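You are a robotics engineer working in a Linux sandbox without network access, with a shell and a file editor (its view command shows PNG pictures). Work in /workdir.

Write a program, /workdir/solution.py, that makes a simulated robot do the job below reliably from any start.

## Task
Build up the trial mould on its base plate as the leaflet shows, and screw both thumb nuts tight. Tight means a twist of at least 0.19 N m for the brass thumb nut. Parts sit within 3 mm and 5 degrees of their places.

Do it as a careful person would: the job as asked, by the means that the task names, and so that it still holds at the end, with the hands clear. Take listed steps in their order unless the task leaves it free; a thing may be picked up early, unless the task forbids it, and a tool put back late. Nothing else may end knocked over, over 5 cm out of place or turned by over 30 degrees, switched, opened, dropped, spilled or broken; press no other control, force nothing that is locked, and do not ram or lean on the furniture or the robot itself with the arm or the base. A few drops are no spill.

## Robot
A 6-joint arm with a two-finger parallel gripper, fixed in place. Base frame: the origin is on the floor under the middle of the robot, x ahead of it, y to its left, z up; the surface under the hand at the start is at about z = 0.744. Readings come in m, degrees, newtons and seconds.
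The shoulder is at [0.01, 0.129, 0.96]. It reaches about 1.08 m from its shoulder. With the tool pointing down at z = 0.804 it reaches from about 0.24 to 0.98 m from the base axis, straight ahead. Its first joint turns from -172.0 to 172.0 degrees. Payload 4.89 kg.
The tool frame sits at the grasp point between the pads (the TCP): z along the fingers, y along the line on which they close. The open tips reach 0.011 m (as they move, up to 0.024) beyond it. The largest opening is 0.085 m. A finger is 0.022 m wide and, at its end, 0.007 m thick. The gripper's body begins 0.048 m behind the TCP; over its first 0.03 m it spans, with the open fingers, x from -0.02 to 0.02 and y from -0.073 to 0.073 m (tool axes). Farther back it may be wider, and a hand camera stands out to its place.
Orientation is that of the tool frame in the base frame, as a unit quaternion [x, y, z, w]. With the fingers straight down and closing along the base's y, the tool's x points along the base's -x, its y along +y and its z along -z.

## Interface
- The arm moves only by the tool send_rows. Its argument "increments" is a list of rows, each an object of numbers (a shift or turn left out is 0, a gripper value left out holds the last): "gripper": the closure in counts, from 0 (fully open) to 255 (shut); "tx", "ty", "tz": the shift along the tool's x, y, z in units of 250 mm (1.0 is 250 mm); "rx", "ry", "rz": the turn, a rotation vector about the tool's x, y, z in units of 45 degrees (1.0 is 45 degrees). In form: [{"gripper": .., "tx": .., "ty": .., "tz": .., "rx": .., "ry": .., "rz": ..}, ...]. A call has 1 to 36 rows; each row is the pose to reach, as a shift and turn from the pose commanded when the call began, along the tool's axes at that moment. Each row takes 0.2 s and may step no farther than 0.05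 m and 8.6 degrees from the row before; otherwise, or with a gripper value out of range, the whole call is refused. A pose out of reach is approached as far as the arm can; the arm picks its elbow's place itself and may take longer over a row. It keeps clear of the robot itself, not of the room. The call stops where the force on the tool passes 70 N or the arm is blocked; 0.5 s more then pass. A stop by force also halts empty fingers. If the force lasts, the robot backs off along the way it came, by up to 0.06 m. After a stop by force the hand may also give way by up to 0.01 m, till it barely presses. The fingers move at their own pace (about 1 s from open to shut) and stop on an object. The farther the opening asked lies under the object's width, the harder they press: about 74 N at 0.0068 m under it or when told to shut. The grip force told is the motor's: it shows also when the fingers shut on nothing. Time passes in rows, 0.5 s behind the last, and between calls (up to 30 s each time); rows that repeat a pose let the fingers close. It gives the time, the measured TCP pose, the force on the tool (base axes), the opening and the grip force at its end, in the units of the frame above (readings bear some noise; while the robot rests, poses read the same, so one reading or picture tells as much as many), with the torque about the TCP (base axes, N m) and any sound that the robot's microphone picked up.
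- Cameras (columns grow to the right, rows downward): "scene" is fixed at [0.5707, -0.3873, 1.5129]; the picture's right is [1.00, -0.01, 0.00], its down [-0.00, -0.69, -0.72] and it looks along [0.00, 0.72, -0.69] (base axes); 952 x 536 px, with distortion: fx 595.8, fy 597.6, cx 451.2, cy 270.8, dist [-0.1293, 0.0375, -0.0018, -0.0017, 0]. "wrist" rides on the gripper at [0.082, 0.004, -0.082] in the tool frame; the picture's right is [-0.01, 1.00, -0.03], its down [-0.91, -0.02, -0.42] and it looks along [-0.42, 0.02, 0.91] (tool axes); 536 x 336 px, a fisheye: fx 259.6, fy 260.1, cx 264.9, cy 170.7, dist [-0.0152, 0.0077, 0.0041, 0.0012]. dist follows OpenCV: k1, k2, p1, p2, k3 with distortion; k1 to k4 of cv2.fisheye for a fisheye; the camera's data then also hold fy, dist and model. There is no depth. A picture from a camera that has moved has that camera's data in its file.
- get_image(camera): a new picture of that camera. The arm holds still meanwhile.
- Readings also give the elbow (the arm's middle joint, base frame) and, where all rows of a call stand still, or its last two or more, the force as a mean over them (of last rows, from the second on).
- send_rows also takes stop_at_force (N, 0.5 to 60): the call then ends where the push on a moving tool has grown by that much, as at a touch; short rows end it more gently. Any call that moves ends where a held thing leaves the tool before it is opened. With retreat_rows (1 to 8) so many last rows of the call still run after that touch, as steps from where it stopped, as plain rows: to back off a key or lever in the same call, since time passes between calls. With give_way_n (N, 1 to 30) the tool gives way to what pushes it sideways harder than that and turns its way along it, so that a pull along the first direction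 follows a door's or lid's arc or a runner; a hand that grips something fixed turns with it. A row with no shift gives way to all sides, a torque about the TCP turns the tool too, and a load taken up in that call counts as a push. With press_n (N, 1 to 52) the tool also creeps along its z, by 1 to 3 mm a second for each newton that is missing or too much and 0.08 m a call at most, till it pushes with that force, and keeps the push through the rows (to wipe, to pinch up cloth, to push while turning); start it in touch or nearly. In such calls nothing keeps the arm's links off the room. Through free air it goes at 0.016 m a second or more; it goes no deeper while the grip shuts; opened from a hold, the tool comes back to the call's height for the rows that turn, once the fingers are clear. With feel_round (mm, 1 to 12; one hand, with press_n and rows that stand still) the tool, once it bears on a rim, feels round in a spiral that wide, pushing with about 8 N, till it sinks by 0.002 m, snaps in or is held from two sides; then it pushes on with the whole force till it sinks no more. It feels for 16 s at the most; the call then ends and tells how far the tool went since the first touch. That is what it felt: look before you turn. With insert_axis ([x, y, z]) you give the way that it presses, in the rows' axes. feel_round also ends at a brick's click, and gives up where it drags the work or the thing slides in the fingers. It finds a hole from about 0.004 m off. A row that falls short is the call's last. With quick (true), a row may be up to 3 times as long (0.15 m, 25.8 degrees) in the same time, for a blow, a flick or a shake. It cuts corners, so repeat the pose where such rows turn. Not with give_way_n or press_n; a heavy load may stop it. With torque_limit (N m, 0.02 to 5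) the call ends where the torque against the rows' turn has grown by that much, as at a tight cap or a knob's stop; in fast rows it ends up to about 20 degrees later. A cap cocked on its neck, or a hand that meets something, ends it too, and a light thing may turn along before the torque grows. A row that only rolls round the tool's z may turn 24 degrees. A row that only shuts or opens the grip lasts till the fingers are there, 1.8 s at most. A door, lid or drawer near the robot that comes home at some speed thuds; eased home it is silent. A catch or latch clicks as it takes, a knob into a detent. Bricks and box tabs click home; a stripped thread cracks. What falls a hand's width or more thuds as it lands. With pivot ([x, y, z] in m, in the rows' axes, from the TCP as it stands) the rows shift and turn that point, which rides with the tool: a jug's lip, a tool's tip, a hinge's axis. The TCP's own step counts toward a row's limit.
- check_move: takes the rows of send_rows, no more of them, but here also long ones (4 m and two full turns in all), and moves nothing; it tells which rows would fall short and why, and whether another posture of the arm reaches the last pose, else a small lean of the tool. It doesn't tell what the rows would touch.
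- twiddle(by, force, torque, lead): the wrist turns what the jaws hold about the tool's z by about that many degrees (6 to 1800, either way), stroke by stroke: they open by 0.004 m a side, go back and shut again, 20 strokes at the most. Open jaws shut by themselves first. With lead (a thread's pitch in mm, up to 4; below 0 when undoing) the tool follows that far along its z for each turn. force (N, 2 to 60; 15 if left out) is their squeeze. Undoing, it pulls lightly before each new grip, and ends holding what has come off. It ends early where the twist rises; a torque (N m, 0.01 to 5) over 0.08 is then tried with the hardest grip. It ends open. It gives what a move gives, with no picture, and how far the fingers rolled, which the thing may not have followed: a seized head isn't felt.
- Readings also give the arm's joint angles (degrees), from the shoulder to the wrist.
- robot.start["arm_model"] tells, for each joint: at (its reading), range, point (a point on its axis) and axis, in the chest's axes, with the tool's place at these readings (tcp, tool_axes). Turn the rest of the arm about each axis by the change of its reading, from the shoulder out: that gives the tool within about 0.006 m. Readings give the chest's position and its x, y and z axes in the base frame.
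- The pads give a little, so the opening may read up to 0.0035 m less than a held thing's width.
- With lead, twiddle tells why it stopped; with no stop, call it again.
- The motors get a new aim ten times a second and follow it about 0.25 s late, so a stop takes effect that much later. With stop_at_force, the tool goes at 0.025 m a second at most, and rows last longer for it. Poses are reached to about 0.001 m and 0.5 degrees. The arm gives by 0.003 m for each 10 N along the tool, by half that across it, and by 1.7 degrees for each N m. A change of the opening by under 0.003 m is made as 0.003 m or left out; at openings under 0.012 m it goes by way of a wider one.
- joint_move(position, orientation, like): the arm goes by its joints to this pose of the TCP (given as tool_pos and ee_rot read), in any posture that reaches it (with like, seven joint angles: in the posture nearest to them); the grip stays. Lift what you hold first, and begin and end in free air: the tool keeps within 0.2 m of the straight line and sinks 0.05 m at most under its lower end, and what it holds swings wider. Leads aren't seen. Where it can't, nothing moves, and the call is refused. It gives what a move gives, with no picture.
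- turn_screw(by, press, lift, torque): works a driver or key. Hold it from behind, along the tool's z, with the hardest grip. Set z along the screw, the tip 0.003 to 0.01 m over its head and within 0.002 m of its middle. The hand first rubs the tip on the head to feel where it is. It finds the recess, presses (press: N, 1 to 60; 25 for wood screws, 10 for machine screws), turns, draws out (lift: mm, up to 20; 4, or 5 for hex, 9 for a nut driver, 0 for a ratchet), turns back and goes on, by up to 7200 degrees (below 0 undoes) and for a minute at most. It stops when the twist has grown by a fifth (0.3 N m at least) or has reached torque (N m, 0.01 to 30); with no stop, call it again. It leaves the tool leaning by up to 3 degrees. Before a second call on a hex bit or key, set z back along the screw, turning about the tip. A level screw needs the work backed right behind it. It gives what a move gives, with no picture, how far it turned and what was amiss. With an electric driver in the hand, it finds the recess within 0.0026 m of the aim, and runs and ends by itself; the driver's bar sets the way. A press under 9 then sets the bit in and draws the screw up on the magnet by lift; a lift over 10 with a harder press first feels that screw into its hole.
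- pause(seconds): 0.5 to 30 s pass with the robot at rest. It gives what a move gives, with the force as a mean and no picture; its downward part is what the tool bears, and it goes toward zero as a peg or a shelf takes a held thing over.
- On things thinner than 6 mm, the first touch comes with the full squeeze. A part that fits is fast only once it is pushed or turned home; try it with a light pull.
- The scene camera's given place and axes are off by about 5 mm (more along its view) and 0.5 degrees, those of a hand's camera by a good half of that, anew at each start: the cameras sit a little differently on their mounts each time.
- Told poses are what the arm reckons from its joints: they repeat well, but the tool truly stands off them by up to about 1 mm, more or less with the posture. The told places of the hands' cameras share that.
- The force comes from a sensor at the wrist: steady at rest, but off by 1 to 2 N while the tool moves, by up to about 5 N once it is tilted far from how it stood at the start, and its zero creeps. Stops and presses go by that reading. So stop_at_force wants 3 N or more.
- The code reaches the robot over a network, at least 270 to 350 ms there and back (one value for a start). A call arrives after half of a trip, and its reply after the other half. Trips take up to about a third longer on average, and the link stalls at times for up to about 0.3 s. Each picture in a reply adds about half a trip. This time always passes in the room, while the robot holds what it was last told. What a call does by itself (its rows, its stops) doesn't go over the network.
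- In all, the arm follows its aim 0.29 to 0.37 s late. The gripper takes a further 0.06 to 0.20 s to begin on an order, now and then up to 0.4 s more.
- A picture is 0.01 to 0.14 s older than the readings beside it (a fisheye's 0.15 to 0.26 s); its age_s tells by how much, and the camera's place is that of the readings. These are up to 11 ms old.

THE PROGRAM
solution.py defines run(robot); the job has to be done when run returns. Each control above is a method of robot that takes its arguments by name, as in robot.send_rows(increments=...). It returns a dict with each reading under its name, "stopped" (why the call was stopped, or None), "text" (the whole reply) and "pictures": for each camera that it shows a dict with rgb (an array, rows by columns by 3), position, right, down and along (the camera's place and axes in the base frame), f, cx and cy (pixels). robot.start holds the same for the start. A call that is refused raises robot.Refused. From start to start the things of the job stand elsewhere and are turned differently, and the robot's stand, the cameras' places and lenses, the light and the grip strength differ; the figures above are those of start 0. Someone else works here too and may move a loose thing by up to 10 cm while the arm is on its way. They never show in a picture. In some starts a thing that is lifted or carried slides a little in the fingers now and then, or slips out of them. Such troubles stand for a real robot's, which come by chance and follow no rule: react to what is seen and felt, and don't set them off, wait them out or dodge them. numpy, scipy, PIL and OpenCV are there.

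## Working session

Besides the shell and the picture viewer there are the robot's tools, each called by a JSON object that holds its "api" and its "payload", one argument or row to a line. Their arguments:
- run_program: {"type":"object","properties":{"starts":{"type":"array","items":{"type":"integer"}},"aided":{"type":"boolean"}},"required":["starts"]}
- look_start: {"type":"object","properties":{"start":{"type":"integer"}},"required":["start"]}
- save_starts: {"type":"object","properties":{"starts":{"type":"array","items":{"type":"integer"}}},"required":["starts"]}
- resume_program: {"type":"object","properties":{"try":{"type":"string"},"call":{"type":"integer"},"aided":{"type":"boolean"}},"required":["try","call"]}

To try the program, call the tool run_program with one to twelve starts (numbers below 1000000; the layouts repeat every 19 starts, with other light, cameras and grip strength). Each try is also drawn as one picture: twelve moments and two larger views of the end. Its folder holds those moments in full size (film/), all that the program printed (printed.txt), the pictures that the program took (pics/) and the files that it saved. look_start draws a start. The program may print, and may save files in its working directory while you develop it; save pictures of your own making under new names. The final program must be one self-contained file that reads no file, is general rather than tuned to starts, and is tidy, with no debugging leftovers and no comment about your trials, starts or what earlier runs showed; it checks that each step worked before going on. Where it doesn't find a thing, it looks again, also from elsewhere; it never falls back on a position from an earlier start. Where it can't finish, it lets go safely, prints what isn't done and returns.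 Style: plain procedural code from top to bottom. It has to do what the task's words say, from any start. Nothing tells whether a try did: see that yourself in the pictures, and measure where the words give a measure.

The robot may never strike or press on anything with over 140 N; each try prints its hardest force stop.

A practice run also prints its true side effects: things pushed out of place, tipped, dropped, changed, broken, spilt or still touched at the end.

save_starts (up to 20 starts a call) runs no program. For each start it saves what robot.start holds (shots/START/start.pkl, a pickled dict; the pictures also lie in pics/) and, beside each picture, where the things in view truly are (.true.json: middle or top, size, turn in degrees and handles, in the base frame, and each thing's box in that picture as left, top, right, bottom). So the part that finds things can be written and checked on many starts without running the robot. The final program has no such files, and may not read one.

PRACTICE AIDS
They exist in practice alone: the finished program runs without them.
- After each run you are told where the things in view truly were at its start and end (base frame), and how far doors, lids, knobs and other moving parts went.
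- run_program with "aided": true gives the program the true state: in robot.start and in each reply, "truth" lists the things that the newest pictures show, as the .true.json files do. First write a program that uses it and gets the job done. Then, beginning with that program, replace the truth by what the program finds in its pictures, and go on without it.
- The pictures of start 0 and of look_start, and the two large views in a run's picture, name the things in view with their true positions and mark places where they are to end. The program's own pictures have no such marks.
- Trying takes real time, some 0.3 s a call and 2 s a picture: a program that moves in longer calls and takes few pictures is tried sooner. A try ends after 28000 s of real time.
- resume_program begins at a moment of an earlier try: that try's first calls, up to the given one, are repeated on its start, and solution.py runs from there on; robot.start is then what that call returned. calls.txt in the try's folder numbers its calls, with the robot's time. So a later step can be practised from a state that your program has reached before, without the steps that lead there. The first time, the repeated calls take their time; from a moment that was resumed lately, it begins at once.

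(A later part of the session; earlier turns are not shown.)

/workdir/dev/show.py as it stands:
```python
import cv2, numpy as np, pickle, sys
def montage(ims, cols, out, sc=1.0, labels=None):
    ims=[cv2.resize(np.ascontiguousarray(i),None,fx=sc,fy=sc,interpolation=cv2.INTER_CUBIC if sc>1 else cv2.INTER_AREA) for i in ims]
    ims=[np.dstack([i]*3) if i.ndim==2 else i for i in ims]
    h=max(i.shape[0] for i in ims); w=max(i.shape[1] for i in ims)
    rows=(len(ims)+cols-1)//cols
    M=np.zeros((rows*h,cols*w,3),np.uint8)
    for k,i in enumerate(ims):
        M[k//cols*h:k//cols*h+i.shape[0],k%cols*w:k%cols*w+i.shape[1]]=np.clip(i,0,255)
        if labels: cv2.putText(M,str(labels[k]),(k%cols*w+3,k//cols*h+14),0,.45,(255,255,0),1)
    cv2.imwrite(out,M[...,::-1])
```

{"api": "run_program", "payload": {
  "starts": [200,201,202,203,204,205,206,207,208,209,210,211]
}}

```text
start 200: the program ran to its end; ended at 1723 s after 677 calls; force stops 0; side effects: none; picture: runs/025_start200/film.png
truly, at the start (base frame, m): black ejector plate middle [0.276, 0.648, 0.756], turned -43.0 degrees; red retainer plate middle [0.599, 0.692, 0.755], turned -78.0 degrees; silver core plate middle [0.437, 0.791, 0.76], turned -72.0 degrees; ejector pin middle [0.701, 0.444, 0.8], turned 94.0 degrees; ejector pin middle [0.732, 0.425, 0.8], turned 5.0 degrees; ejector pin middle [0.763, 0.406, 0.8], turned 104.0 degrees; ejector pin middle [0.794, 0.387, 0.8], turned 69.0 degrees; brass stop collar middle [0.718, 0.258, 0.755], turned 140.0 degrees; blue return spring middle [0.63, 0.386, 0.764], turned -9.0 degrees; grey riser block middle [0.571, 0.257, 0.781], turned 71.0 degrees; copper core insert middle [0.971, 0.366, 0.761], turned -93.0 degrees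; black leader pin middle [0.689, 0.513, 0.775], turned -138.0 degrees; brass stop collar middle [0.662, 0.198, 0.755], turned -119.0 degrees; blue return spring middle [0.675, 0.358, 0.764], turned 146.0 degrees; grey riser block middle [0.655, 0.279, 0.781], turned -55.0 degrees; copper core insert middle [0.512, 0.4, 0.761], turned -36.0 degrees
truly, at the end (base frame, m): black ejector plate middle [0.57, 0.555, 0.784], turned 134.0 degrees; red retainer plate middle [0.57, 0.555, 0.795], turned -46.0 degrees; silver core plate middle [0.57, 0.555, 0.84], turned -46.0 degrees; grey riser block middle [0.511, 0.616, 0.798], turned -46.0 degrees; copper core insert middle [0.587, 0.537, 0.851], turned -46.0 degrees; black leader pin middle [0.499, 0.605, 0.861], turned -114.0 degrees; grey riser block middle [0.629, 0.493, 0.798], turned -46.0 degrees; copper core insert middle [0.553, 0.573, 0.851], turned 134.0 degrees; black leader pin middle [0.641, 0.505, 0.861], turned -21.0 degrees; brass thumb nut middle [0.616, 0.481, 0.859], turned 180.0 degrees; brass thumb nut middle [0.523, 0.627, 0.859], turned 93.0 degrees; pin rack middle [0.78, 0.395, 0.76], turned -32.0 degrees; leaflet middle [0.769, 0.817, 0.882], turned -47.0 degrees

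start 201: the program ran to its end; ended at 1498 s after 541 calls; force stops 0; side effects: none; picture: runs/025_start201/film.png
truly, at the start (base frame, m): black ejector plate middle [0.374, 0.766, 0.751], turned -24.0 degrees; red retainer plate middle [0.466, 0.852, 0.75], turned 95.0 degrees; silver core plate middle [0.262, 0.702, 0.756], turned -42.0 degrees; ejector pin middle [0.752, 0.511, 0.796], turned 83.0 degrees; ejector pin middle [0.786, 0.499, 0.796], turned -75.0 degrees; ejector pin middle [0.821, 0.487, 0.796], turned -117.0 degrees; ejector pin middle [0.855, 0.476, 0.796], turned -55.0 degrees; brass stop collar middle [0.5, 0.5, 0.75], turned 125.0 degrees; blue return spring middle [0.704, 0.625, 0.759], turned 140.0 degrees; grey riser block middle [0.402, 0.606, 0.777], turned -77.0 degrees; copper core insert middle [0.716, 0.401, 0.756], turned -130.0 degrees; black leader pin middle [0.761, 0.64, 0.771], turned 100.0 degrees; brass stop collar middle [0.398, 0.491, 0.75], turned -83.0 degrees; blue return spring middle [0.838, 0.279, 0.759], turned 13.0 degrees; grey riser block middle [0.618, 0.501, 0.777], turned -117.0 degrees; copper core insert middle [0.559, 0.414, 0.756], turned -109.0 degrees
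truly, at the end (base frame, m): black ejector plate middle [0.541, 0.637, 0.779], turned 141.0 degrees; red retainer plate middle [0.541, 0.637, 0.791], turned 142.0 degrees; silver core plate middle [0.541, 0.637, 0.836], turned -39.0 degrees; grey riser block middle [0.473, 0.69, 0.794], turned -39.0 degrees; copper core insert middle [0.56, 0.622, 0.847], turned -39.0 degrees; black leader pin middle [0.619, 0.597, 0.858], turned -48.0 degrees; grey riser block middle [0.608, 0.583, 0.794], turned -39.0 degrees; copper core insert middle [0.522, 0.653, 0.847], turned 141.0 degrees; black leader pin middle [0.463, 0.677, 0.858], turned -16.0 degrees; brass thumb nut middle [0.484, 0.704, 0.856], turned -58.0 degrees; brass thumb nut middle [0.597, 0.57, 0.856], turned 98.0 degrees; leaflet middle [0.697, 0.925, 0.875], turned -32.0 degrees; pin rack middle [0.84, 0.481, 0.756], turned -19.0 degrees

start 202: the program ran to its end; ended at 1408 s after 504 calls; force stops 0; side effects: none; picture: runs/025_start202/film.png
truly, at the start (base frame, m): black ejector plate middle [0.453, 0.78, 0.746], turned -51.0 degrees; red retainer plate middle [0.576, 0.824, 0.745], turned -84.0 degrees; silver core plate middle [0.273, 0.739, 0.75], turned 113.0 degrees; ejector pin middle [0.769, 0.499, 0.786], turned 108.0 degrees; ejector pin middle [0.793, 0.478, 0.786], turned 140.0 degrees; ejector pin middle [0.818, 0.457, 0.786], turned -51.0 degrees; ejector pin middle [0.843, 0.437, 0.786], turned 126.0 degrees; brass stop collar middle [0.506, 0.465, 0.745], turned 71.0 degrees; blue return spring middle [0.697, 0.716, 0.753], turned 66.0 degrees; grey riser block middle [0.711, 0.45, 0.769], turned 18.0 degrees; copper core insert middle [0.833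, 0.363, 0.751], turned 60.0 degrees; black leader pin middle [0.643, 0.65, 0.763], turned -177.0 degrees; brass stop collar middle [0.516, 0.5, 0.745], turned 110.0 degrees; blue return spring middle [0.649, 0.244, 0.753], turned -162.0 degrees; grey riser block middle [0.426, 0.52, 0.769], turned -57.0 degrees; copper core insert middle [1.005, 0.39, 0.751], turned 105.0 degrees
truly, at the end (base frame, m): black ejector plate middle [0.607, 0.574, 0.771], turned -48.0 degrees; red retainer plate middle [0.608, 0.573, 0.782], turned -48.0 degrees; silver core plate middle [0.608, 0.574, 0.822], turned 132.0 degrees; grey riser block middle [0.658, 0.517, 0.784], turned 132.0 degrees; copper core insert middle [0.593, 0.59, 0.832], turned -48.0 degrees; black leader pin middle [0.67, 0.527, 0.841], turned 4.0 degrees; grey riser block middle [0.557, 0.631, 0.784], turned 131.0 degrees; copper core insert middle [0.622, 0.557, 0.832], turned 132.0 degrees; black leader pin middle [0.545, 0.621, 0.841], turned 154.0 degrees; brass thumb nut middle [0.647, 0.506, 0.839], turned 158.0 degrees; brass thumb nut middle [0.568, 0.641, 0.839], turned -22.0 degrees; pin rack middle [0.832, 0.446, 0.75], turned -40.0 degrees; leaflet middle [0.831, 0.792, 0.868], turned -47.0 degrees

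start 203: the program ran to its end; ended at 1248 s after 478 calls; force stops 0; side effects: none; picture: runs/025_start203/film.png
truly, at the start (base frame, m): black ejector plate middle [0.676, 0.64, 0.744], turned -87.0 degrees; red retainer plate middle [0.498, 0.673, 0.743], turned -32.0 degrees; silver core plate middle [0.377, 0.518, 0.748], turned 99.0 degrees; ejector pin middle [0.735, 0.333, 0.783], turned 141.0 degrees; ejector pin middle [0.759, 0.312, 0.783], turned 155.0 degrees; ejector pin middle [0.783, 0.291, 0.783], turned -122.0 degrees; ejector pin middle [0.807, 0.27, 0.783], turned -138.0 degrees; brass stop collar middle [0.927, 0.311, 0.743], turned -66.0 degrees; blue return spring middle [0.853, 0.158, 0.75], turned -52.0 degrees; grey riser block middle [0.77, 0.535, 0.766], turned 108.0 degrees; copper core insert middle [0.569, 0.367, 0.748], turned 67.0 degrees; black leader pin middle [0.734, 0.486, 0.761], turned -147.0 degrees; brass stop collar middle [0.66, 0.513, 0.743], turned -85.0 degrees; blue return spring middle [0.978, 0.189, 0.75], turned -59.0 degrees; grey riser block middle [0.657, 0.246, 0.766], turned 92.0 degrees; copper core insert middle [0.731, 0.227, 0.748], turned -57.0 degrees
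truly, at the end (base frame, m): silver core plate middle [0.632, 0.447, 0.818], turned 134.0 degrees; grey riser block middle [0.684, 0.392, 0.781], turned 134.0 degrees; copper core insert middle [0.647, 0.431, 0.828], turned 134.0 degrees; black leader pin middle [0.569, 0.491, 0.837], turned -74.0 degrees; copper core insert middle [0.617, 0.462, 0.828], turned 134.0 degrees; black leader pin middle [0.694, 0.403, 0.837], turned -62.0 degrees; brass thumb nut middle [0.59, 0.511, 0.835], turned -150.0 degrees; brass thumb nut middle [0.673, 0.382, 0.835], turned -5.0 degrees; pin rack middle [0.797, 0.279, 0.748], turned -41.0 degrees; leaflet middle [0.835, 0.722, 0.865], turned -48.0 degrees

start 204: the program ran to its end; ended at 1594 s after 613 calls; force stops 0; side effects: none; picture: runs/025_start204/film.png
truly, at the start (base frame, m): black ejector plate middle [0.347, 0.708, 0.747], turned -130.0 degrees; red retainer plate middle [0.542, 0.693, 0.746], turned -20.0 degrees; silver core plate middle [0.302, 0.574, 0.751], turned -52.0 degrees; ejector pin middle [0.691, 0.518, 0.79], turned 84.0 degrees; ejector pin middle [0.718, 0.494, 0.79], turned 23.0 degrees; ejector pin middle [0.744, 0.47, 0.79], turned -26.0 degrees; ejector pin middle [0.771, 0.446, 0.79], turned -2.0 degrees; brass stop collar middle [0.64, 0.388, 0.746], turned -91.0 degrees; blue return spring middle [0.627, 0.603, 0.754], turned -91.0 degrees; grey riser block middle [0.578, 0.251, 0.772], turned -49.0 degrees; copper core insert middle [0.616, 0.474, 0.752], turned 117.0 degrees; black leader pin middle [0.694, 0.598, 0.766], turned -116.0 degrees; brass stop collar middle [0.433, 0.442, 0.746], turned -64.0 degrees; blue return spring middle [0.811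, 0.539, 0.754], turned -122.0 degrees; grey riser block middle [0.191, 0.586, 0.772], turned 83.0 degrees; copper core insert middle [0.395, 0.477, 0.752], turned -44.0 degrees
truly, at the end (base frame, m): silver core plate middle [0.486, 0.578, 0.83], turned 137.0 degrees; grey riser block middle [0.425, 0.635, 0.788], turned 137.0 degrees; copper core insert middle [0.504, 0.562, 0.841], turned 137.0 degrees; black leader pin middle [0.414, 0.622, 0.85], turned -38.0 degrees; grey riser block middle [0.548, 0.522, 0.788], turned 137.0 degrees; copper core insert middle [0.469, 0.595, 0.841], turned 137.0 degrees; black leader pin middle [0.559, 0.534, 0.85], turned 71.0 degrees; brass thumb nut middle [0.436, 0.647, 0.848], turned -16.0 degrees; brass thumb nut middle [0.536, 0.509, 0.848], turned 163.0 degrees; two-way radio middle [0.741, 0.345, 0.833], turned -170.0 degrees; pin rack middle [0.759, 0.457, 0.751], turned -42.0 degrees; leaflet middle [0.69, 0.836, 0.872], turned -37.0 degrees

start 205: the program ran to its end; ended at 1425 s after 517 calls; force stops 0; side effects: none; picture: runs/025_start205/film.png
truly, at the start (base frame, m): black ejector plate middle [0.378, 0.826, 0.742], turned -131.0 degrees; red retainer plate middle [0.308, 0.66, 0.741], turned 163.0 degrees; silver core plate middle [0.238, 0.577, 0.746], turned -40.0 degrees; ejector pin middle [0.635, 0.482, 0.781], turned 24.0 degrees; ejector pin middle [0.666, 0.472, 0.781], turned -94.0 degrees; ejector pin middle [0.696, 0.462, 0.781], turned -31.0 degrees; ejector pin middle [0.727, 0.452, 0.781], turned -61.0 degrees; brass stop collar middle [0.563, 0.594, 0.741], turned -20.0 degrees; blue return spring middle [0.622, 0.562, 0.748], turned -118.0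 degrees; grey riser block middle [0.653, 0.679, 0.764], turned 116.0 degrees; copper core insert middle [0.553, 0.29, 0.746], turned -98.0 degrees; black leader pin middle [0.684, 0.405, 0.759], turned -49.0 degrees; brass stop collar middle [0.479, 0.478, 0.741], turned -154.0 degrees; blue return spring middle [0.956, 0.474, 0.748], turned 21.0 degrees; grey riser block middle [0.499, 0.716, 0.764], turned 4.0 degrees; copper core insert middle [0.738, 0.549, 0.746], turned 69.0 degrees
truly, at the end (base frame, m): black ejector plate middle [0.487, 0.583, 0.766], turned 141.0 degrees; red retainer plate middle [0.487, 0.583, 0.777], turned 141.0 degrees; silver core plate middle [0.487, 0.583, 0.817], turned -39.0 degrees; grey riser block middle [0.546, 0.535, 0.779], turned 141.0 degrees; copper core insert middle [0.471, 0.596, 0.827], turned 141.0 degrees; black leader pin middle [0.556, 0.547, 0.836], turned -138.0 degrees; grey riser block middle [0.428, 0.631, 0.779], turned -40.0 degrees; copper core insert middle [0.504, 0.569, 0.827], turned 141.0 degrees; black leader pin middle [0.419, 0.619, 0.836], turned -136.0 degrees; brass thumb nut middle [0.536, 0.523, 0.834], turned -173.0 degrees; brass thumb nut middle [0.438, 0.642, 0.834], turned -18.0 degrees; pin rack middle [0.713, 0.457, 0.746], turned -18.0 degrees; leaflet middle [0.666, 0.875, 0.861], turned -44.0 degrees

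start 206: the program ran to its end; ended at 1337 s after 507 calls; force stops 0; side effects: none; picture: runs/025_start206/film.png
truly, at the start (base frame, m): black ejector plate middle [0.314, 0.688, 0.755], turned 122.0 degrees; red retainer plate middle [0.49, 0.716, 0.754], turned 151.0 degrees; silver core plate middle [0.214, 0.645, 0.759], turned -56.0 degrees; ejector pin middle [0.621, 0.311, 0.797], turned -123.0 degrees; ejector pin middle [0.654, 0.3, 0.797], turned -163.0 degrees; ejector pin middle [0.686, 0.289, 0.797], turned -136.0 degrees; ejector pin middle [0.719, 0.278, 0.797], turned -18.0 degrees; brass stop collar middle [0.521, 0.3, 0.754], turned -173.0 degrees; blue return spring middle [0.664, 0.471, 0.762], turned 163.0 degrees; grey riser block middle [0.276, 0.439, 0.779], turned 80.0 degrees; copper core insert middle [0.626, 0.545, 0.76], turned -83.0 degrees; black leader pin middle [0.706, 0.147, 0.773], turned 132.0 degrees; brass stop collar middle [0.86, 0.296, 0.754], turned 72.0 degrees; blue return spring middle [0.427, 0.395, 0.762], turned 107.0 degrees; grey riser block middle [0.562, 0.24, 0.779], turned 82.0 degrees; copper core insert middle [0.565, 0.164, 0.76], turned -166.0 degrees
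truly, at the end (base frame, m): black ejector plate middle [0.514, 0.481, 0.781], turned 132.0 degrees; red retainer plate middle [0.514, 0.481, 0.793], turned 133.0 degrees; silver core plate middle [0.515, 0.481, 0.835], turned -48.0 degrees; grey riser block middle [0.569, 0.422, 0.795], turned 133.0 degrees; copper core insert middle [0.499, 0.498, 0.845], turned 133.0 degrees; black leader pin middle [0.449, 0.529, 0.855], turned -125.0 degrees; grey riser block middle [0.46, 0.541, 0.795], turned 132.0 degrees; copper core insert middle [0.53, 0.464, 0.845], turned -48.0 degrees; black leader pin middle [0.581, 0.433, 0.855], turned -45.0 degrees; brass thumb nut middle [0.472, 0.551, 0.853], turned -119.0 degrees; brass thumb nut middle [0.557, 0.411, 0.853], turned 63.0 degrees; pin rack middle [0.704, 0.283, 0.759], turned -18.0 degrees; leaflet middle [0.75, 0.727, 0.877], turned -51.0 degrees

start 207: the program ran to its end; ended at 1514 s after 564 calls; force stops 0; side effects: none; picture: runs/025_start207/film.png
truly, at the start (base frame, m): black ejector plate middle [0.43, 0.722, 0.74], turned 170.0 degrees; red retainer plate middle [0.725, 0.601, 0.739], turned -32.0 degrees; silver core plate middle [0.353, 0.621, 0.744], turned -57.0 degrees; ejector pin middle [0.773, 0.484, 0.78], turned -173.0 degrees; ejector pin middle [0.794, 0.458, 0.78], turned -63.0 degrees; ejector pin middle [0.814, 0.432, 0.78], turned 53.0 degrees; ejector pin middle [0.834, 0.406, 0.78], turned 8.0 degrees; brass stop collar middle [0.767, 0.274, 0.739], turned -135.0 degrees; blue return spring middle [0.98, 0.481, 0.747], turned -98.0 degrees; grey riser block middle [0.559, 0.716, 0.763], turned 153.0 degrees; copper core insert middle [0.593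, 0.458, 0.745], turned -55.0 degrees; black leader pin middle [0.741, 0.364, 0.758], turned 141.0 degrees; brass stop collar middle [0.851, 0.157, 0.739], turned -64.0 degrees; blue return spring middle [0.759, 0.143, 0.747], turned 129.0 degrees; grey riser block middle [0.575, 0.343, 0.763], turned -11.0 degrees; copper core insert middle [0.793, 0.217, 0.745], turned 120.0 degrees
truly, at the end (base frame, m): black ejector plate middle [0.629, 0.543, 0.765], turned 133.0 degrees; red retainer plate middle [0.629, 0.543, 0.776], turned -47.0 degrees; silver core plate middle [0.63, 0.543, 0.817], turned -47.0 degrees; grey riser block middle [0.576, 0.599, 0.778], turned -47.0 degrees; copper core insert middle [0.645, 0.527, 0.827], turned -47.0 degrees; black leader pin middle [0.694, 0.498, 0.836], turned 44.0 degrees; grey riser block middle [0.683, 0.487, 0.778], turned -47.0 degrees; copper core insert middle [0.614, 0.56, 0.827], turned -47.0 degrees; black leader pin middle [0.565, 0.589, 0.836], turned 37.0 degrees; brass thumb nut middle [0.587, 0.61, 0.834], turned -163.0 degrees; brass thumb nut middle [0.671, 0.476, 0.834], turned 153.0 degrees; pin rack middle [0.825, 0.417, 0.744], turned -52.0 degrees; leaflet middle [0.806, 0.801, 0.871], turned -53.0 degrees

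start 208: the program ran to its end; ended at 1832 s after 723 calls; force stops 1, the hardest at 86 N; side effects: none; picture: runs/025_start208/film.png
truly, at the start (base frame, m): black ejector plate middle [0.309, 0.839, 0.746], turned -107.0 degrees; red retainer plate middle [0.252, 0.695, 0.745], turned 155.0 degrees; silver core plate middle [0.257, 0.543, 0.75], turned -43.0 degrees; ejector pin middle [0.679, 0.512, 0.787], turned -66.0 degrees; ejector pin middle [0.702, 0.487, 0.787], turned 47.0 degrees; ejector pin middle [0.725, 0.462, 0.787], turned -136.0 degrees; ejector pin middle [0.748, 0.438, 0.787], turned -153.0 degrees; brass stop collar middle [0.704, 0.268, 0.745], turned -112.0 degrees; blue return spring middle [0.553, 0.4, 0.753], turned -105.0 degrees; grey riser block middle [0.522, 0.701, 0.769], turned -120.0 degrees; copper core insert middle [0.439, 0.459, 0.75], turned -149.0 degrees; black leader pin middle [0.578, 0.312, 0.764], turned 153.0 degrees; brass stop collar middle [0.574, 0.245, 0.745], turned -100.0 degrees; blue return spring middle [0.532, 0.293, 0.753], turned -52.0 degrees; grey riser block middle [0.624, 0.599, 0.769], turned 179.0 degrees; copper core insert middle [0.597, 0.443, 0.75], turned 152.0 degrees
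truly, at the end (base frame, m): black ejector plate middle [0.473, 0.584, 0.771], turned 140.0 degrees; red retainer plate middle [0.473, 0.584, 0.782], turned 140.0 degrees; silver core plate middle [0.474, 0.584, 0.824], turned -40.0 degrees; grey riser block middle [0.413, 0.634, 0.785], turned 140.0 degrees; copper core insert middle [0.491, 0.57, 0.834], turned -40.0 degrees; black leader pin middle [0.402, 0.623, 0.844], turned -139.0 degrees; grey riser block middle [0.535, 0.533, 0.785], turned -39.0 degrees; copper core insert middle [0.456, 0.599, 0.834], turned -40.0 degrees; black leader pin middle [0.545, 0.546, 0.844], turned 43.0 degrees; brass thumb nut middle [0.524, 0.521, 0.842], turned -22.0 degrees; brass thumb nut middle [0.423, 0.646, 0.842], turned -11.0 degrees; leaflet middle [0.655, 0.798, 0.863], turned -38.0 degrees; pin rack middle [0.738, 0.449, 0.75], turned -47.0 degrees

start 209: the program ran to its end; ended at 1243 s after 470 calls; force stops 0; side effects: none; picture: runs/025_start209/film.png
truly, at the start (base frame, m): black ejector plate middle [0.362, 0.584, 0.75], turned -37.0 degrees; red retainer plate middle [0.447, 0.707, 0.749], turned 40.0 degrees; silver core plate middle [0.313, 0.488, 0.755], turned 132.0 degrees; ejector pin middle [0.736, 0.281, 0.793], turned 93.0 degrees; ejector pin middle [0.766, 0.263, 0.793], turned 162.0 degrees; ejector pin middle [0.796, 0.245, 0.793], turned 74.0 degrees; ejector pin middle [0.826, 0.227, 0.793], turned 97.0 degrees; brass stop collar middle [0.751, 0.012, 0.749], turned 4.0 degrees; blue return spring middle [0.677, 0.478, 0.758], turned 135.0 degrees; grey riser block middle [0.529, 0.632, 0.775], turned 171.0 degrees; copper core insert middle [0.908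, 0.113, 0.755], turned -110.0 degrees; black leader pin middle [0.888, 0.296, 0.769], turned 161.0 degrees; brass stop collar middle [0.646, 0.259, 0.749], turned -18.0 degrees; blue return spring middle [0.495, 0.223, 0.758], turned -99.0 degrees; grey riser block middle [0.52, 0.302, 0.775], turned 56.0 degrees; copper core insert middle [0.706, 0.144, 0.755], turned 73.0 degrees
truly, at the end (base frame, m): silver core plate middle [0.556, 0.395, 0.832], turned 134.0 degrees; grey riser block middle [0.613, 0.336, 0.791], turned 134.0 degrees; copper core insert middle [0.54, 0.412, 0.843], turned 134.0 degrees; black leader pin middle [0.487, 0.443, 0.853], turned -105.0 degrees; copper core insert middle [0.572, 0.378, 0.843], turned 134.0 degrees; black leader pin middle [0.625, 0.347, 0.853], turned 107.0 degrees; brass thumb nut middle [0.601, 0.324, 0.851], turned -165.0 degrees; brass thumb nut middle [0.51, 0.465, 0.851], turned -154.0 degrees; two-way radio middle [0.578, 0.153, 0.837], turned 21.0 degrees; pin rack middle [0.813, 0.235, 0.755], turned -31.0 degrees; leaflet middle [0.775, 0.632, 0.881], turned -47.0 degrees

start 210: the program ran to its end; ended at 1479 s after 531 calls; force stops 0; side effects: none; picture: runs/025_start210/film.png
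truly, at the start (base frame, m): black ejector plate middle [0.366, 0.722, 0.738], turned -18.0 degrees; red retainer plate middle [0.34, 0.526, 0.737], turned -44.0 degrees; silver core plate middle [0.636, 0.658, 0.742], turned 135.0 degrees; ejector pin middle [0.789, 0.372, 0.78], turned 68.0 degrees; ejector pin middle [0.811, 0.345, 0.78], turned -146.0 degrees; ejector pin middle [0.832, 0.318, 0.78], turned -81.0 degrees; ejector pin middle [0.853, 0.291, 0.78], turned 174.0 degrees; brass stop collar middle [0.762, 0.082, 0.737], turned 178.0 degrees; blue return spring middle [0.552, 0.261, 0.745], turned -78.0 degrees; grey riser block middle [0.503, 0.643, 0.761], turned 140.0 degrees; copper core insert middle [0.741, 0.512, 0.742], turned -20.0 degrees; black leader pin middle [0.525, 0.388, 0.756], turned -73.0 degrees; brass stop collar middle [0.635, 0.147, 0.737], turned -160.0 degrees; blue return spring middle [0.648, 0.273, 0.745], turned 122.0 degrees; grey riser block middle [0.473, 0.571, 0.761], turned 96.0 degrees; copper core insert middle [0.79, 0.173, 0.742], turned 76.0 degrees
truly, at the end (base frame, m): black ejector plate middle [0.588, 0.481, 0.764], turned -45.0 degrees; red retainer plate middle [0.588, 0.481, 0.775], turned -45.0 degrees; silver core plate middle [0.588, 0.48, 0.817], turned 135.0 degrees; grey riser block middle [0.531, 0.538, 0.778], turned 135.0 degrees; copper core insert middle [0.605, 0.464, 0.828], turned -45.0 degrees; black leader pin middle [0.656, 0.435, 0.838], turned -178.0 degrees; grey riser block middle [0.645, 0.423, 0.778], turned 135.0 degrees; copper core insert middle [0.571, 0.497, 0.828], turned -45.0 degrees; black leader pin middle [0.52, 0.527, 0.838], turned 38.0 degrees; brass thumb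 nut middle [0.543, 0.549, 0.836], turned 84.0 degrees; brass thumb nut middle [0.633, 0.412, 0.836], turned -11.0 degrees; pin rack middle [0.844, 0.303, 0.742], turned -52.0 degrees; leaflet middle [0.798, 0.741, 0.875], turned -48.0 degrees

start 211: the program ran to its end; ended at 1243 s after 483 calls; force stops 0; side effects: none; picture: runs/025_start211/film.png
truly, at the start (base frame, m): black ejector plate middle [0.411, 0.757, 0.755], turned 130.0 degrees; red retainer plate middle [0.541, 0.612, 0.754], turned 131.0 degrees; silver core plate middle [0.226, 0.679, 0.759], turned -52.0 degrees; ejector pin middle [0.691, 0.383, 0.796], turned -27.0 degrees; ejector pin middle [0.718, 0.362, 0.796], turned -14.0 degrees; ejector pin middle [0.744, 0.341, 0.796], turned 49.0 degrees; ejector pin middle [0.77, 0.32, 0.796], turned -136.0 degrees; brass stop collar middle [0.73, 0.468, 0.754], turned 95.0 degrees; blue return spring middle [0.617, 0.518, 0.762], turned -13.0 degrees; grey riser block middle [0.594, 0.314, 0.778], turned 114.0 degrees; copper core insert middle [0.524, 0.218, 0.759], turned 28.0 degrees; black leader pin middle [0.657, 0.18, 0.773], turned -65.0 degrees; brass stop collar middle [0.698, 0.483, 0.754], turned -142.0 degrees; blue return spring middle [0.716, 0.288, 0.762], turned -179.0 degrees; grey riser block middle [0.353, 0.507, 0.778], turned -110.0 degrees; copper core insert middle [0.386, 0.4, 0.759], turned 35.0 degrees
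truly, at the end (base frame, m): black ejector plate middle [0.532, 0.474, 0.781], turned 132.0 degrees; red retainer plate middle [0.533, 0.475, 0.791], turned 132.0 degrees; silver core plate middle [0.532, 0.475, 0.833], turned -48.0 degrees; grey riser block middle [0.479, 0.533, 0.794], turned -48.0 degrees; copper core insert middle [0.547, 0.458, 0.843], turned 132.0 degrees; black leader pin middle [0.468, 0.522, 0.853], turned 37.0 degrees; grey riser block middle [0.585, 0.416, 0.794], turned -48.0 degrees; copper core insert middle [0.518, 0.491, 0.843], turned -48.0 degrees; black leader pin middle [0.597, 0.426, 0.852], turned 108.0 degrees; brass thumb nut middle [0.491, 0.544, 0.851], turned -20.0 degrees; brass thumb nut middle [0.573, 0.405, 0.85], turned -120.0 degrees; pin rack middle [0.758, 0.329, 0.759], turned -39.0 degrees; leaflet middle [0.754, 0.724, 0.881], turned -46.0 degrees
```

```bash
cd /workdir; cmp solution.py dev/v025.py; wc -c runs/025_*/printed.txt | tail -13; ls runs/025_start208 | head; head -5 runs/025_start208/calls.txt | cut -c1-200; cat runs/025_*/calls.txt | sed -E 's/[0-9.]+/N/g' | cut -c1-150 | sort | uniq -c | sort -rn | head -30
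```

```text
0 runs/025_start200/printed.txt
0 runs/025_start201/printed.txt
0 runs/025_start202/printed.txt
0 runs/025_start203/printed.txt
0 runs/025_start204/printed.txt
0 runs/025_start205/printed.txt
0 runs/025_start206/printed.txt
0 runs/025_start207/printed.txt
0 runs/025_start208/printed.txt
0 runs/025_start209/printed.txt
0 runs/025_start210/printed.txt
0 runs/025_start211/printed.txt
0 total
calls.txt
film
film.png
pics
printed.txt
solution.py
1 0.2 s get_image
2 7.9 s send_rows
3 10.2 s send_rows
4 11.6 s pause
5 12.0 s get_image
   3352 N N s send_rows
   1600 N N s get_image
   1588 N N s pause
     68 N N s twiddle
```

```bash
cd /workdir && ls runs/025_start208/pics | wc -l; ls runs/025_start208/pics | head -4; cat runs/025_start208/pics/$(ls runs/025_start208/pics | grep json | sed -n 30p) | cut -c1-600; for d in runs/025_*; do echo -n "${d: -3}:$(grep -c get_image $d/calls.txt) "; done
```

```text
374
000_scene.json
000_scene.png
000_wrist.json
000_wrist.png
{"position": [0.6675, 0.5456, 1.0139], "right": [-0.2133, -0.9714, 0.104], "down": [-0.8396, 0.2367, 0.4889], "along": [-0.4995, 0.017, -0.8662], "f": 262.8, "cx": 272.9, "cy": 171.0, "fy": 263.4, "dist": [-0.053, 0.0119, 0.0, 0.0006], "model": "fisheye", "age_s": 0.183}
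200:167 201:129 202:120 203:112 204:153 205:124 206:121 207:136 208:185 209:113 210:127 211:113 
```

View /workdir/runs/025_start208/film.png

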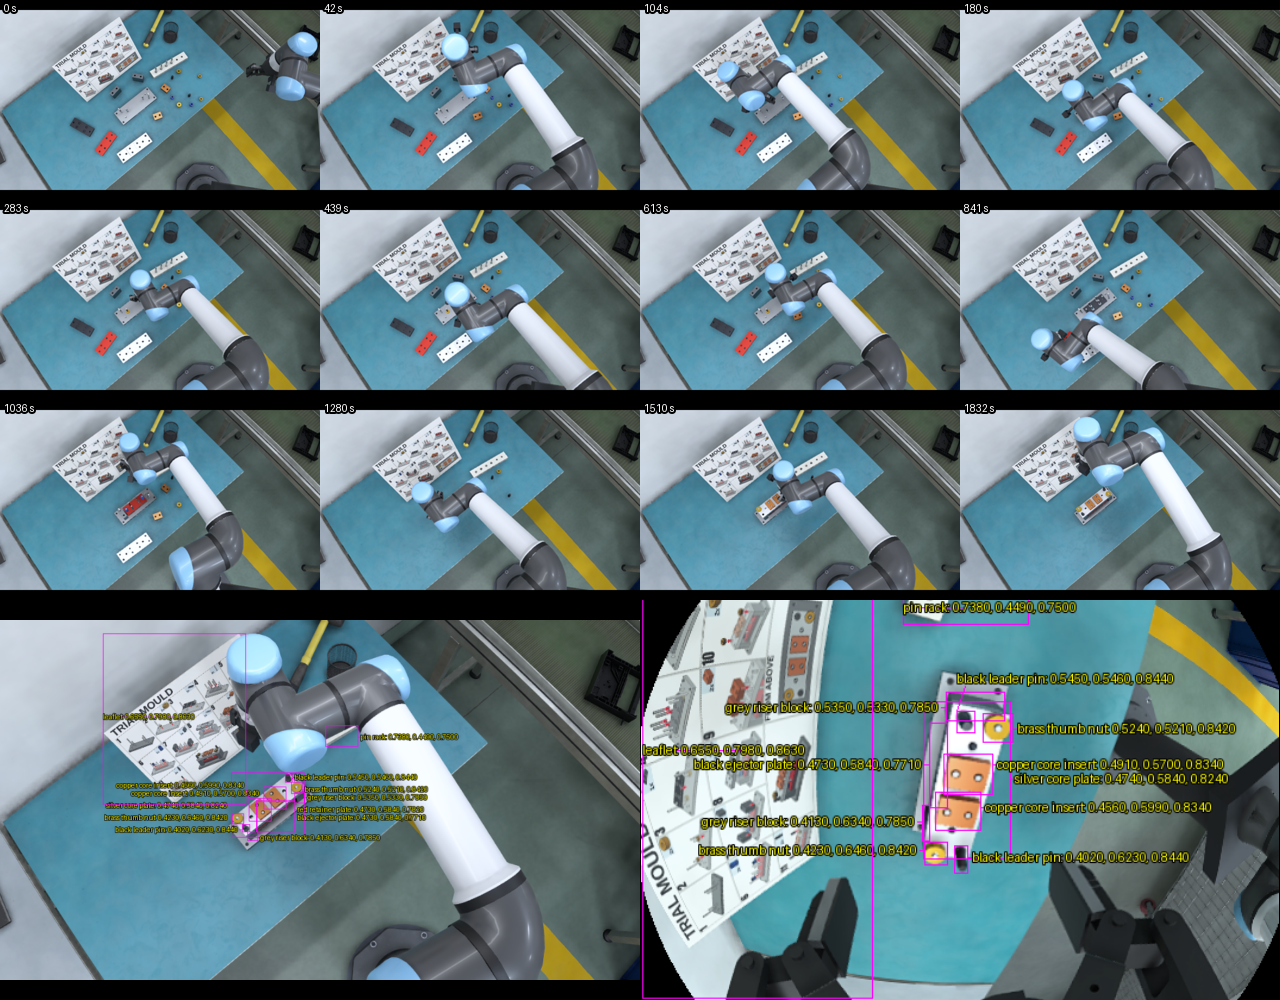

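```bash
cd /workdir; ls; ls -d */ ; ls tries 2>/dev/null | tail -20
```

```text
__pycache__
dev
pics
runs
shots
solution.py
src
start0
v
__pycache__/
dev/
pics/
runs/
shots/
src/
start0/
v/
```

```bash
cd /workdir; ls runs/025_start208; head -30 runs/025_start208/calls.txt; wc -l runs/025_start208/calls.txt; ls runs/025_start208/pics | head; cat runs/025_start208/pics/040_wrist.json; cat dev/hdr.py; wc -l src/*
```

```text
calls.txt
film
film.png
pics
printed.txt
solution.py
1 0.2 s get_image
2 7.9 s send_rows
3 10.2 s send_rows
4 11.6 s pause
5 12.0 s get_image
6 14.5 s send_rows
7 15.8 s pause
8 16.2 s get_image
9 18.7 s send_rows
10 20.0 s pause
11 20.4 s get_image
12 23.8 s send_rows
13 25.1 s pause
14 25.5 s get_image
15 31.6 s send_rows
16 33.0 s pause
17 33.3 s get_image
18 35.6 s send_rows
19 36.9 s pause
20 37.2 s get_image
21 40.3 s send_rows
22 41.8 s pause
23 42.1 s get_image
24 44.4 s send_rows
25 45.7 s pause
26 46.1 s get_image
27 74.8 s send_rows
28 76.1 s pause
29 76.5 s get_image
30 80.2 s send_rows
723 runs/025_start208/calls.txt
000_scene.json
000_scene.png
000_wrist.json
000_wrist.png
001_scene.json
001_scene.png
006_wrist.json
006_wrist.png
010_wrist.json
010_wrist.png
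import sys, pickle, json, time
sys.path.insert(0,'/workdir/dev')
import cv2, numpy as np
from numpy.linalg import inv, norm
from scipy.spatial.transform import Rotation
from show import montage
np.set_printoptions(precision=2,suppress=True,linewidth=200)
import glob
for _f in sorted(glob.glob('/workdir/src/*.py')): exec(compile(open(_f).read(),_f,'exec'))
STATE['camera_fix']=np.eye(4)
def overlay(view, items, sc=4, pad=12):
    px=[visible_outline(view,s,p)[2] for s,p in items]; px=np.concatenate(px)
    if not len(px): return np.zeros((10,10,3),np.uint8)
    x0,y0=np.maximum(px.min(0).astype(int)-pad,0); x1,y1=px.max(0).astype(int)+pad
    im=cv2.resize(view['rgb'][y0:y1,x0:x1],None,fx=sc,fy=sc,interpolation=cv2.INTER_CUBIC)
    im=(255*(im/255.)**.75).astype(np.uint8)
    for p in px: cv2.circle(im,tuple(np.round(((p-[x0,y0]+.5)*sc-.5)*8).astype(int)),6,(255,0,255),-1,cv2.LINE_AA,3)
    return im
def surveys(pattern='runs/00[678]_*'):
    for f in sorted(glob.glob('/workdir/'+pattern+'/survey.pkl')):
        d=pickle.load(open(f,'rb')); n=int(f.split('start')[1].split('/')[0]); STATE.clear(); STATE.update(d['state'])
        d['n']=n; d['truth']=json.load(open(f'/workdir/shots/{n%19}/pics/000_scene.true.json'))['things']
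        T={x['name']:x for x in d['truth']}
        d['scale']=(T['silver core plate']['size'][0]*184+T['black ejector plate']['size'][0]*126+T['ejector pin']['size'][2]*73)*1000/(184**2+126**2+73**2); d['bench']=1000*T['silver core plate']['foot_top_z'][0]
        yield d
NAMES={'black ejector plate':'ejector plate','red retainer plate':'retainer plate','silver core plate':'core plate','ejector pin':'ejector pin','brass stop collar':'stop collar','blue return spring':'return spring','grey riser block':'riser block','copper core insert':'core insert','black leader pin':'leader pin','brass thumb nut':'thumb nut'}
def calibrated(which=None):
    D=pickle.load(open('/workdir/dev/cal.pkl','rb'))
    for k in sorted(D):
        if which is None or k in which:
            d=D[k]; STATE.clear(); STATE.update(d['state']); d['k']=k
            yield d
def worlds(which=None):
    F=pickle.load(open('/workdir/dev/found.pkl','rb'))
    for d in calibrated(which):
        STATE.update(fitted=[],held=None,unsure=[],loose=[dict(kind=k,pose=p,lost=False) for k,ps in F[d['k']].items() for p in ps])
        map_clutter(d['views']+d['close'])
        yield d
def mosaic(views,c,half,pitch):
    g=plane_grid(c,half,pitch,STATE['bench']); acc=0; tot=0
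    for v in views:
        px=project(v,g); w=sample(clear_of_fingers(v),px)/norm(g-camera_pose(v)[:3,3],axis=2)**14*1e36
        acc=acc+sample(v['rgb'],px)*w[...,None]; tot=tot+w
    return (acc/np.maximum(tot,1e-12)[...,None]).astype(np.uint8)
def log(*a): pass
def keep(*a): pass
def triangulate(obs,x0):
    from scipy.optimize import least_squares
    r=least_squares(lambda p:np.concatenate([project(v,p[None])[0]-q for v,q in obs]),x0); return r.x,r.cost
def load(f):
    d=pickle.load(open(glob.glob('/workdir/runs/'+f)[0],'rb')); STATE.update(d['state']); return d['view']
def load_map(run):
    STATE['map']=pickle.load(open(run+'/map.pkl','rb')); STATE['map']['clutter']=STATE['map']['clutter'].astype(np.float32)
   115 src/a_head.py
   297 src/b_vision.py
   189 src/c_find.py
   179 src/d_motion.py
   182 src/e_survey.py
   191 src/f_room.py
   232 src/g_locate.py
   196 src/h_record.py
   186 src/i_grasp.py
   117 src/j_pick.py
   143 src/k_fit.py
   106 src/z_run.py
  2133 totalcat: runs/025_start208/pics/040_wrist.json: No such file or directory
```

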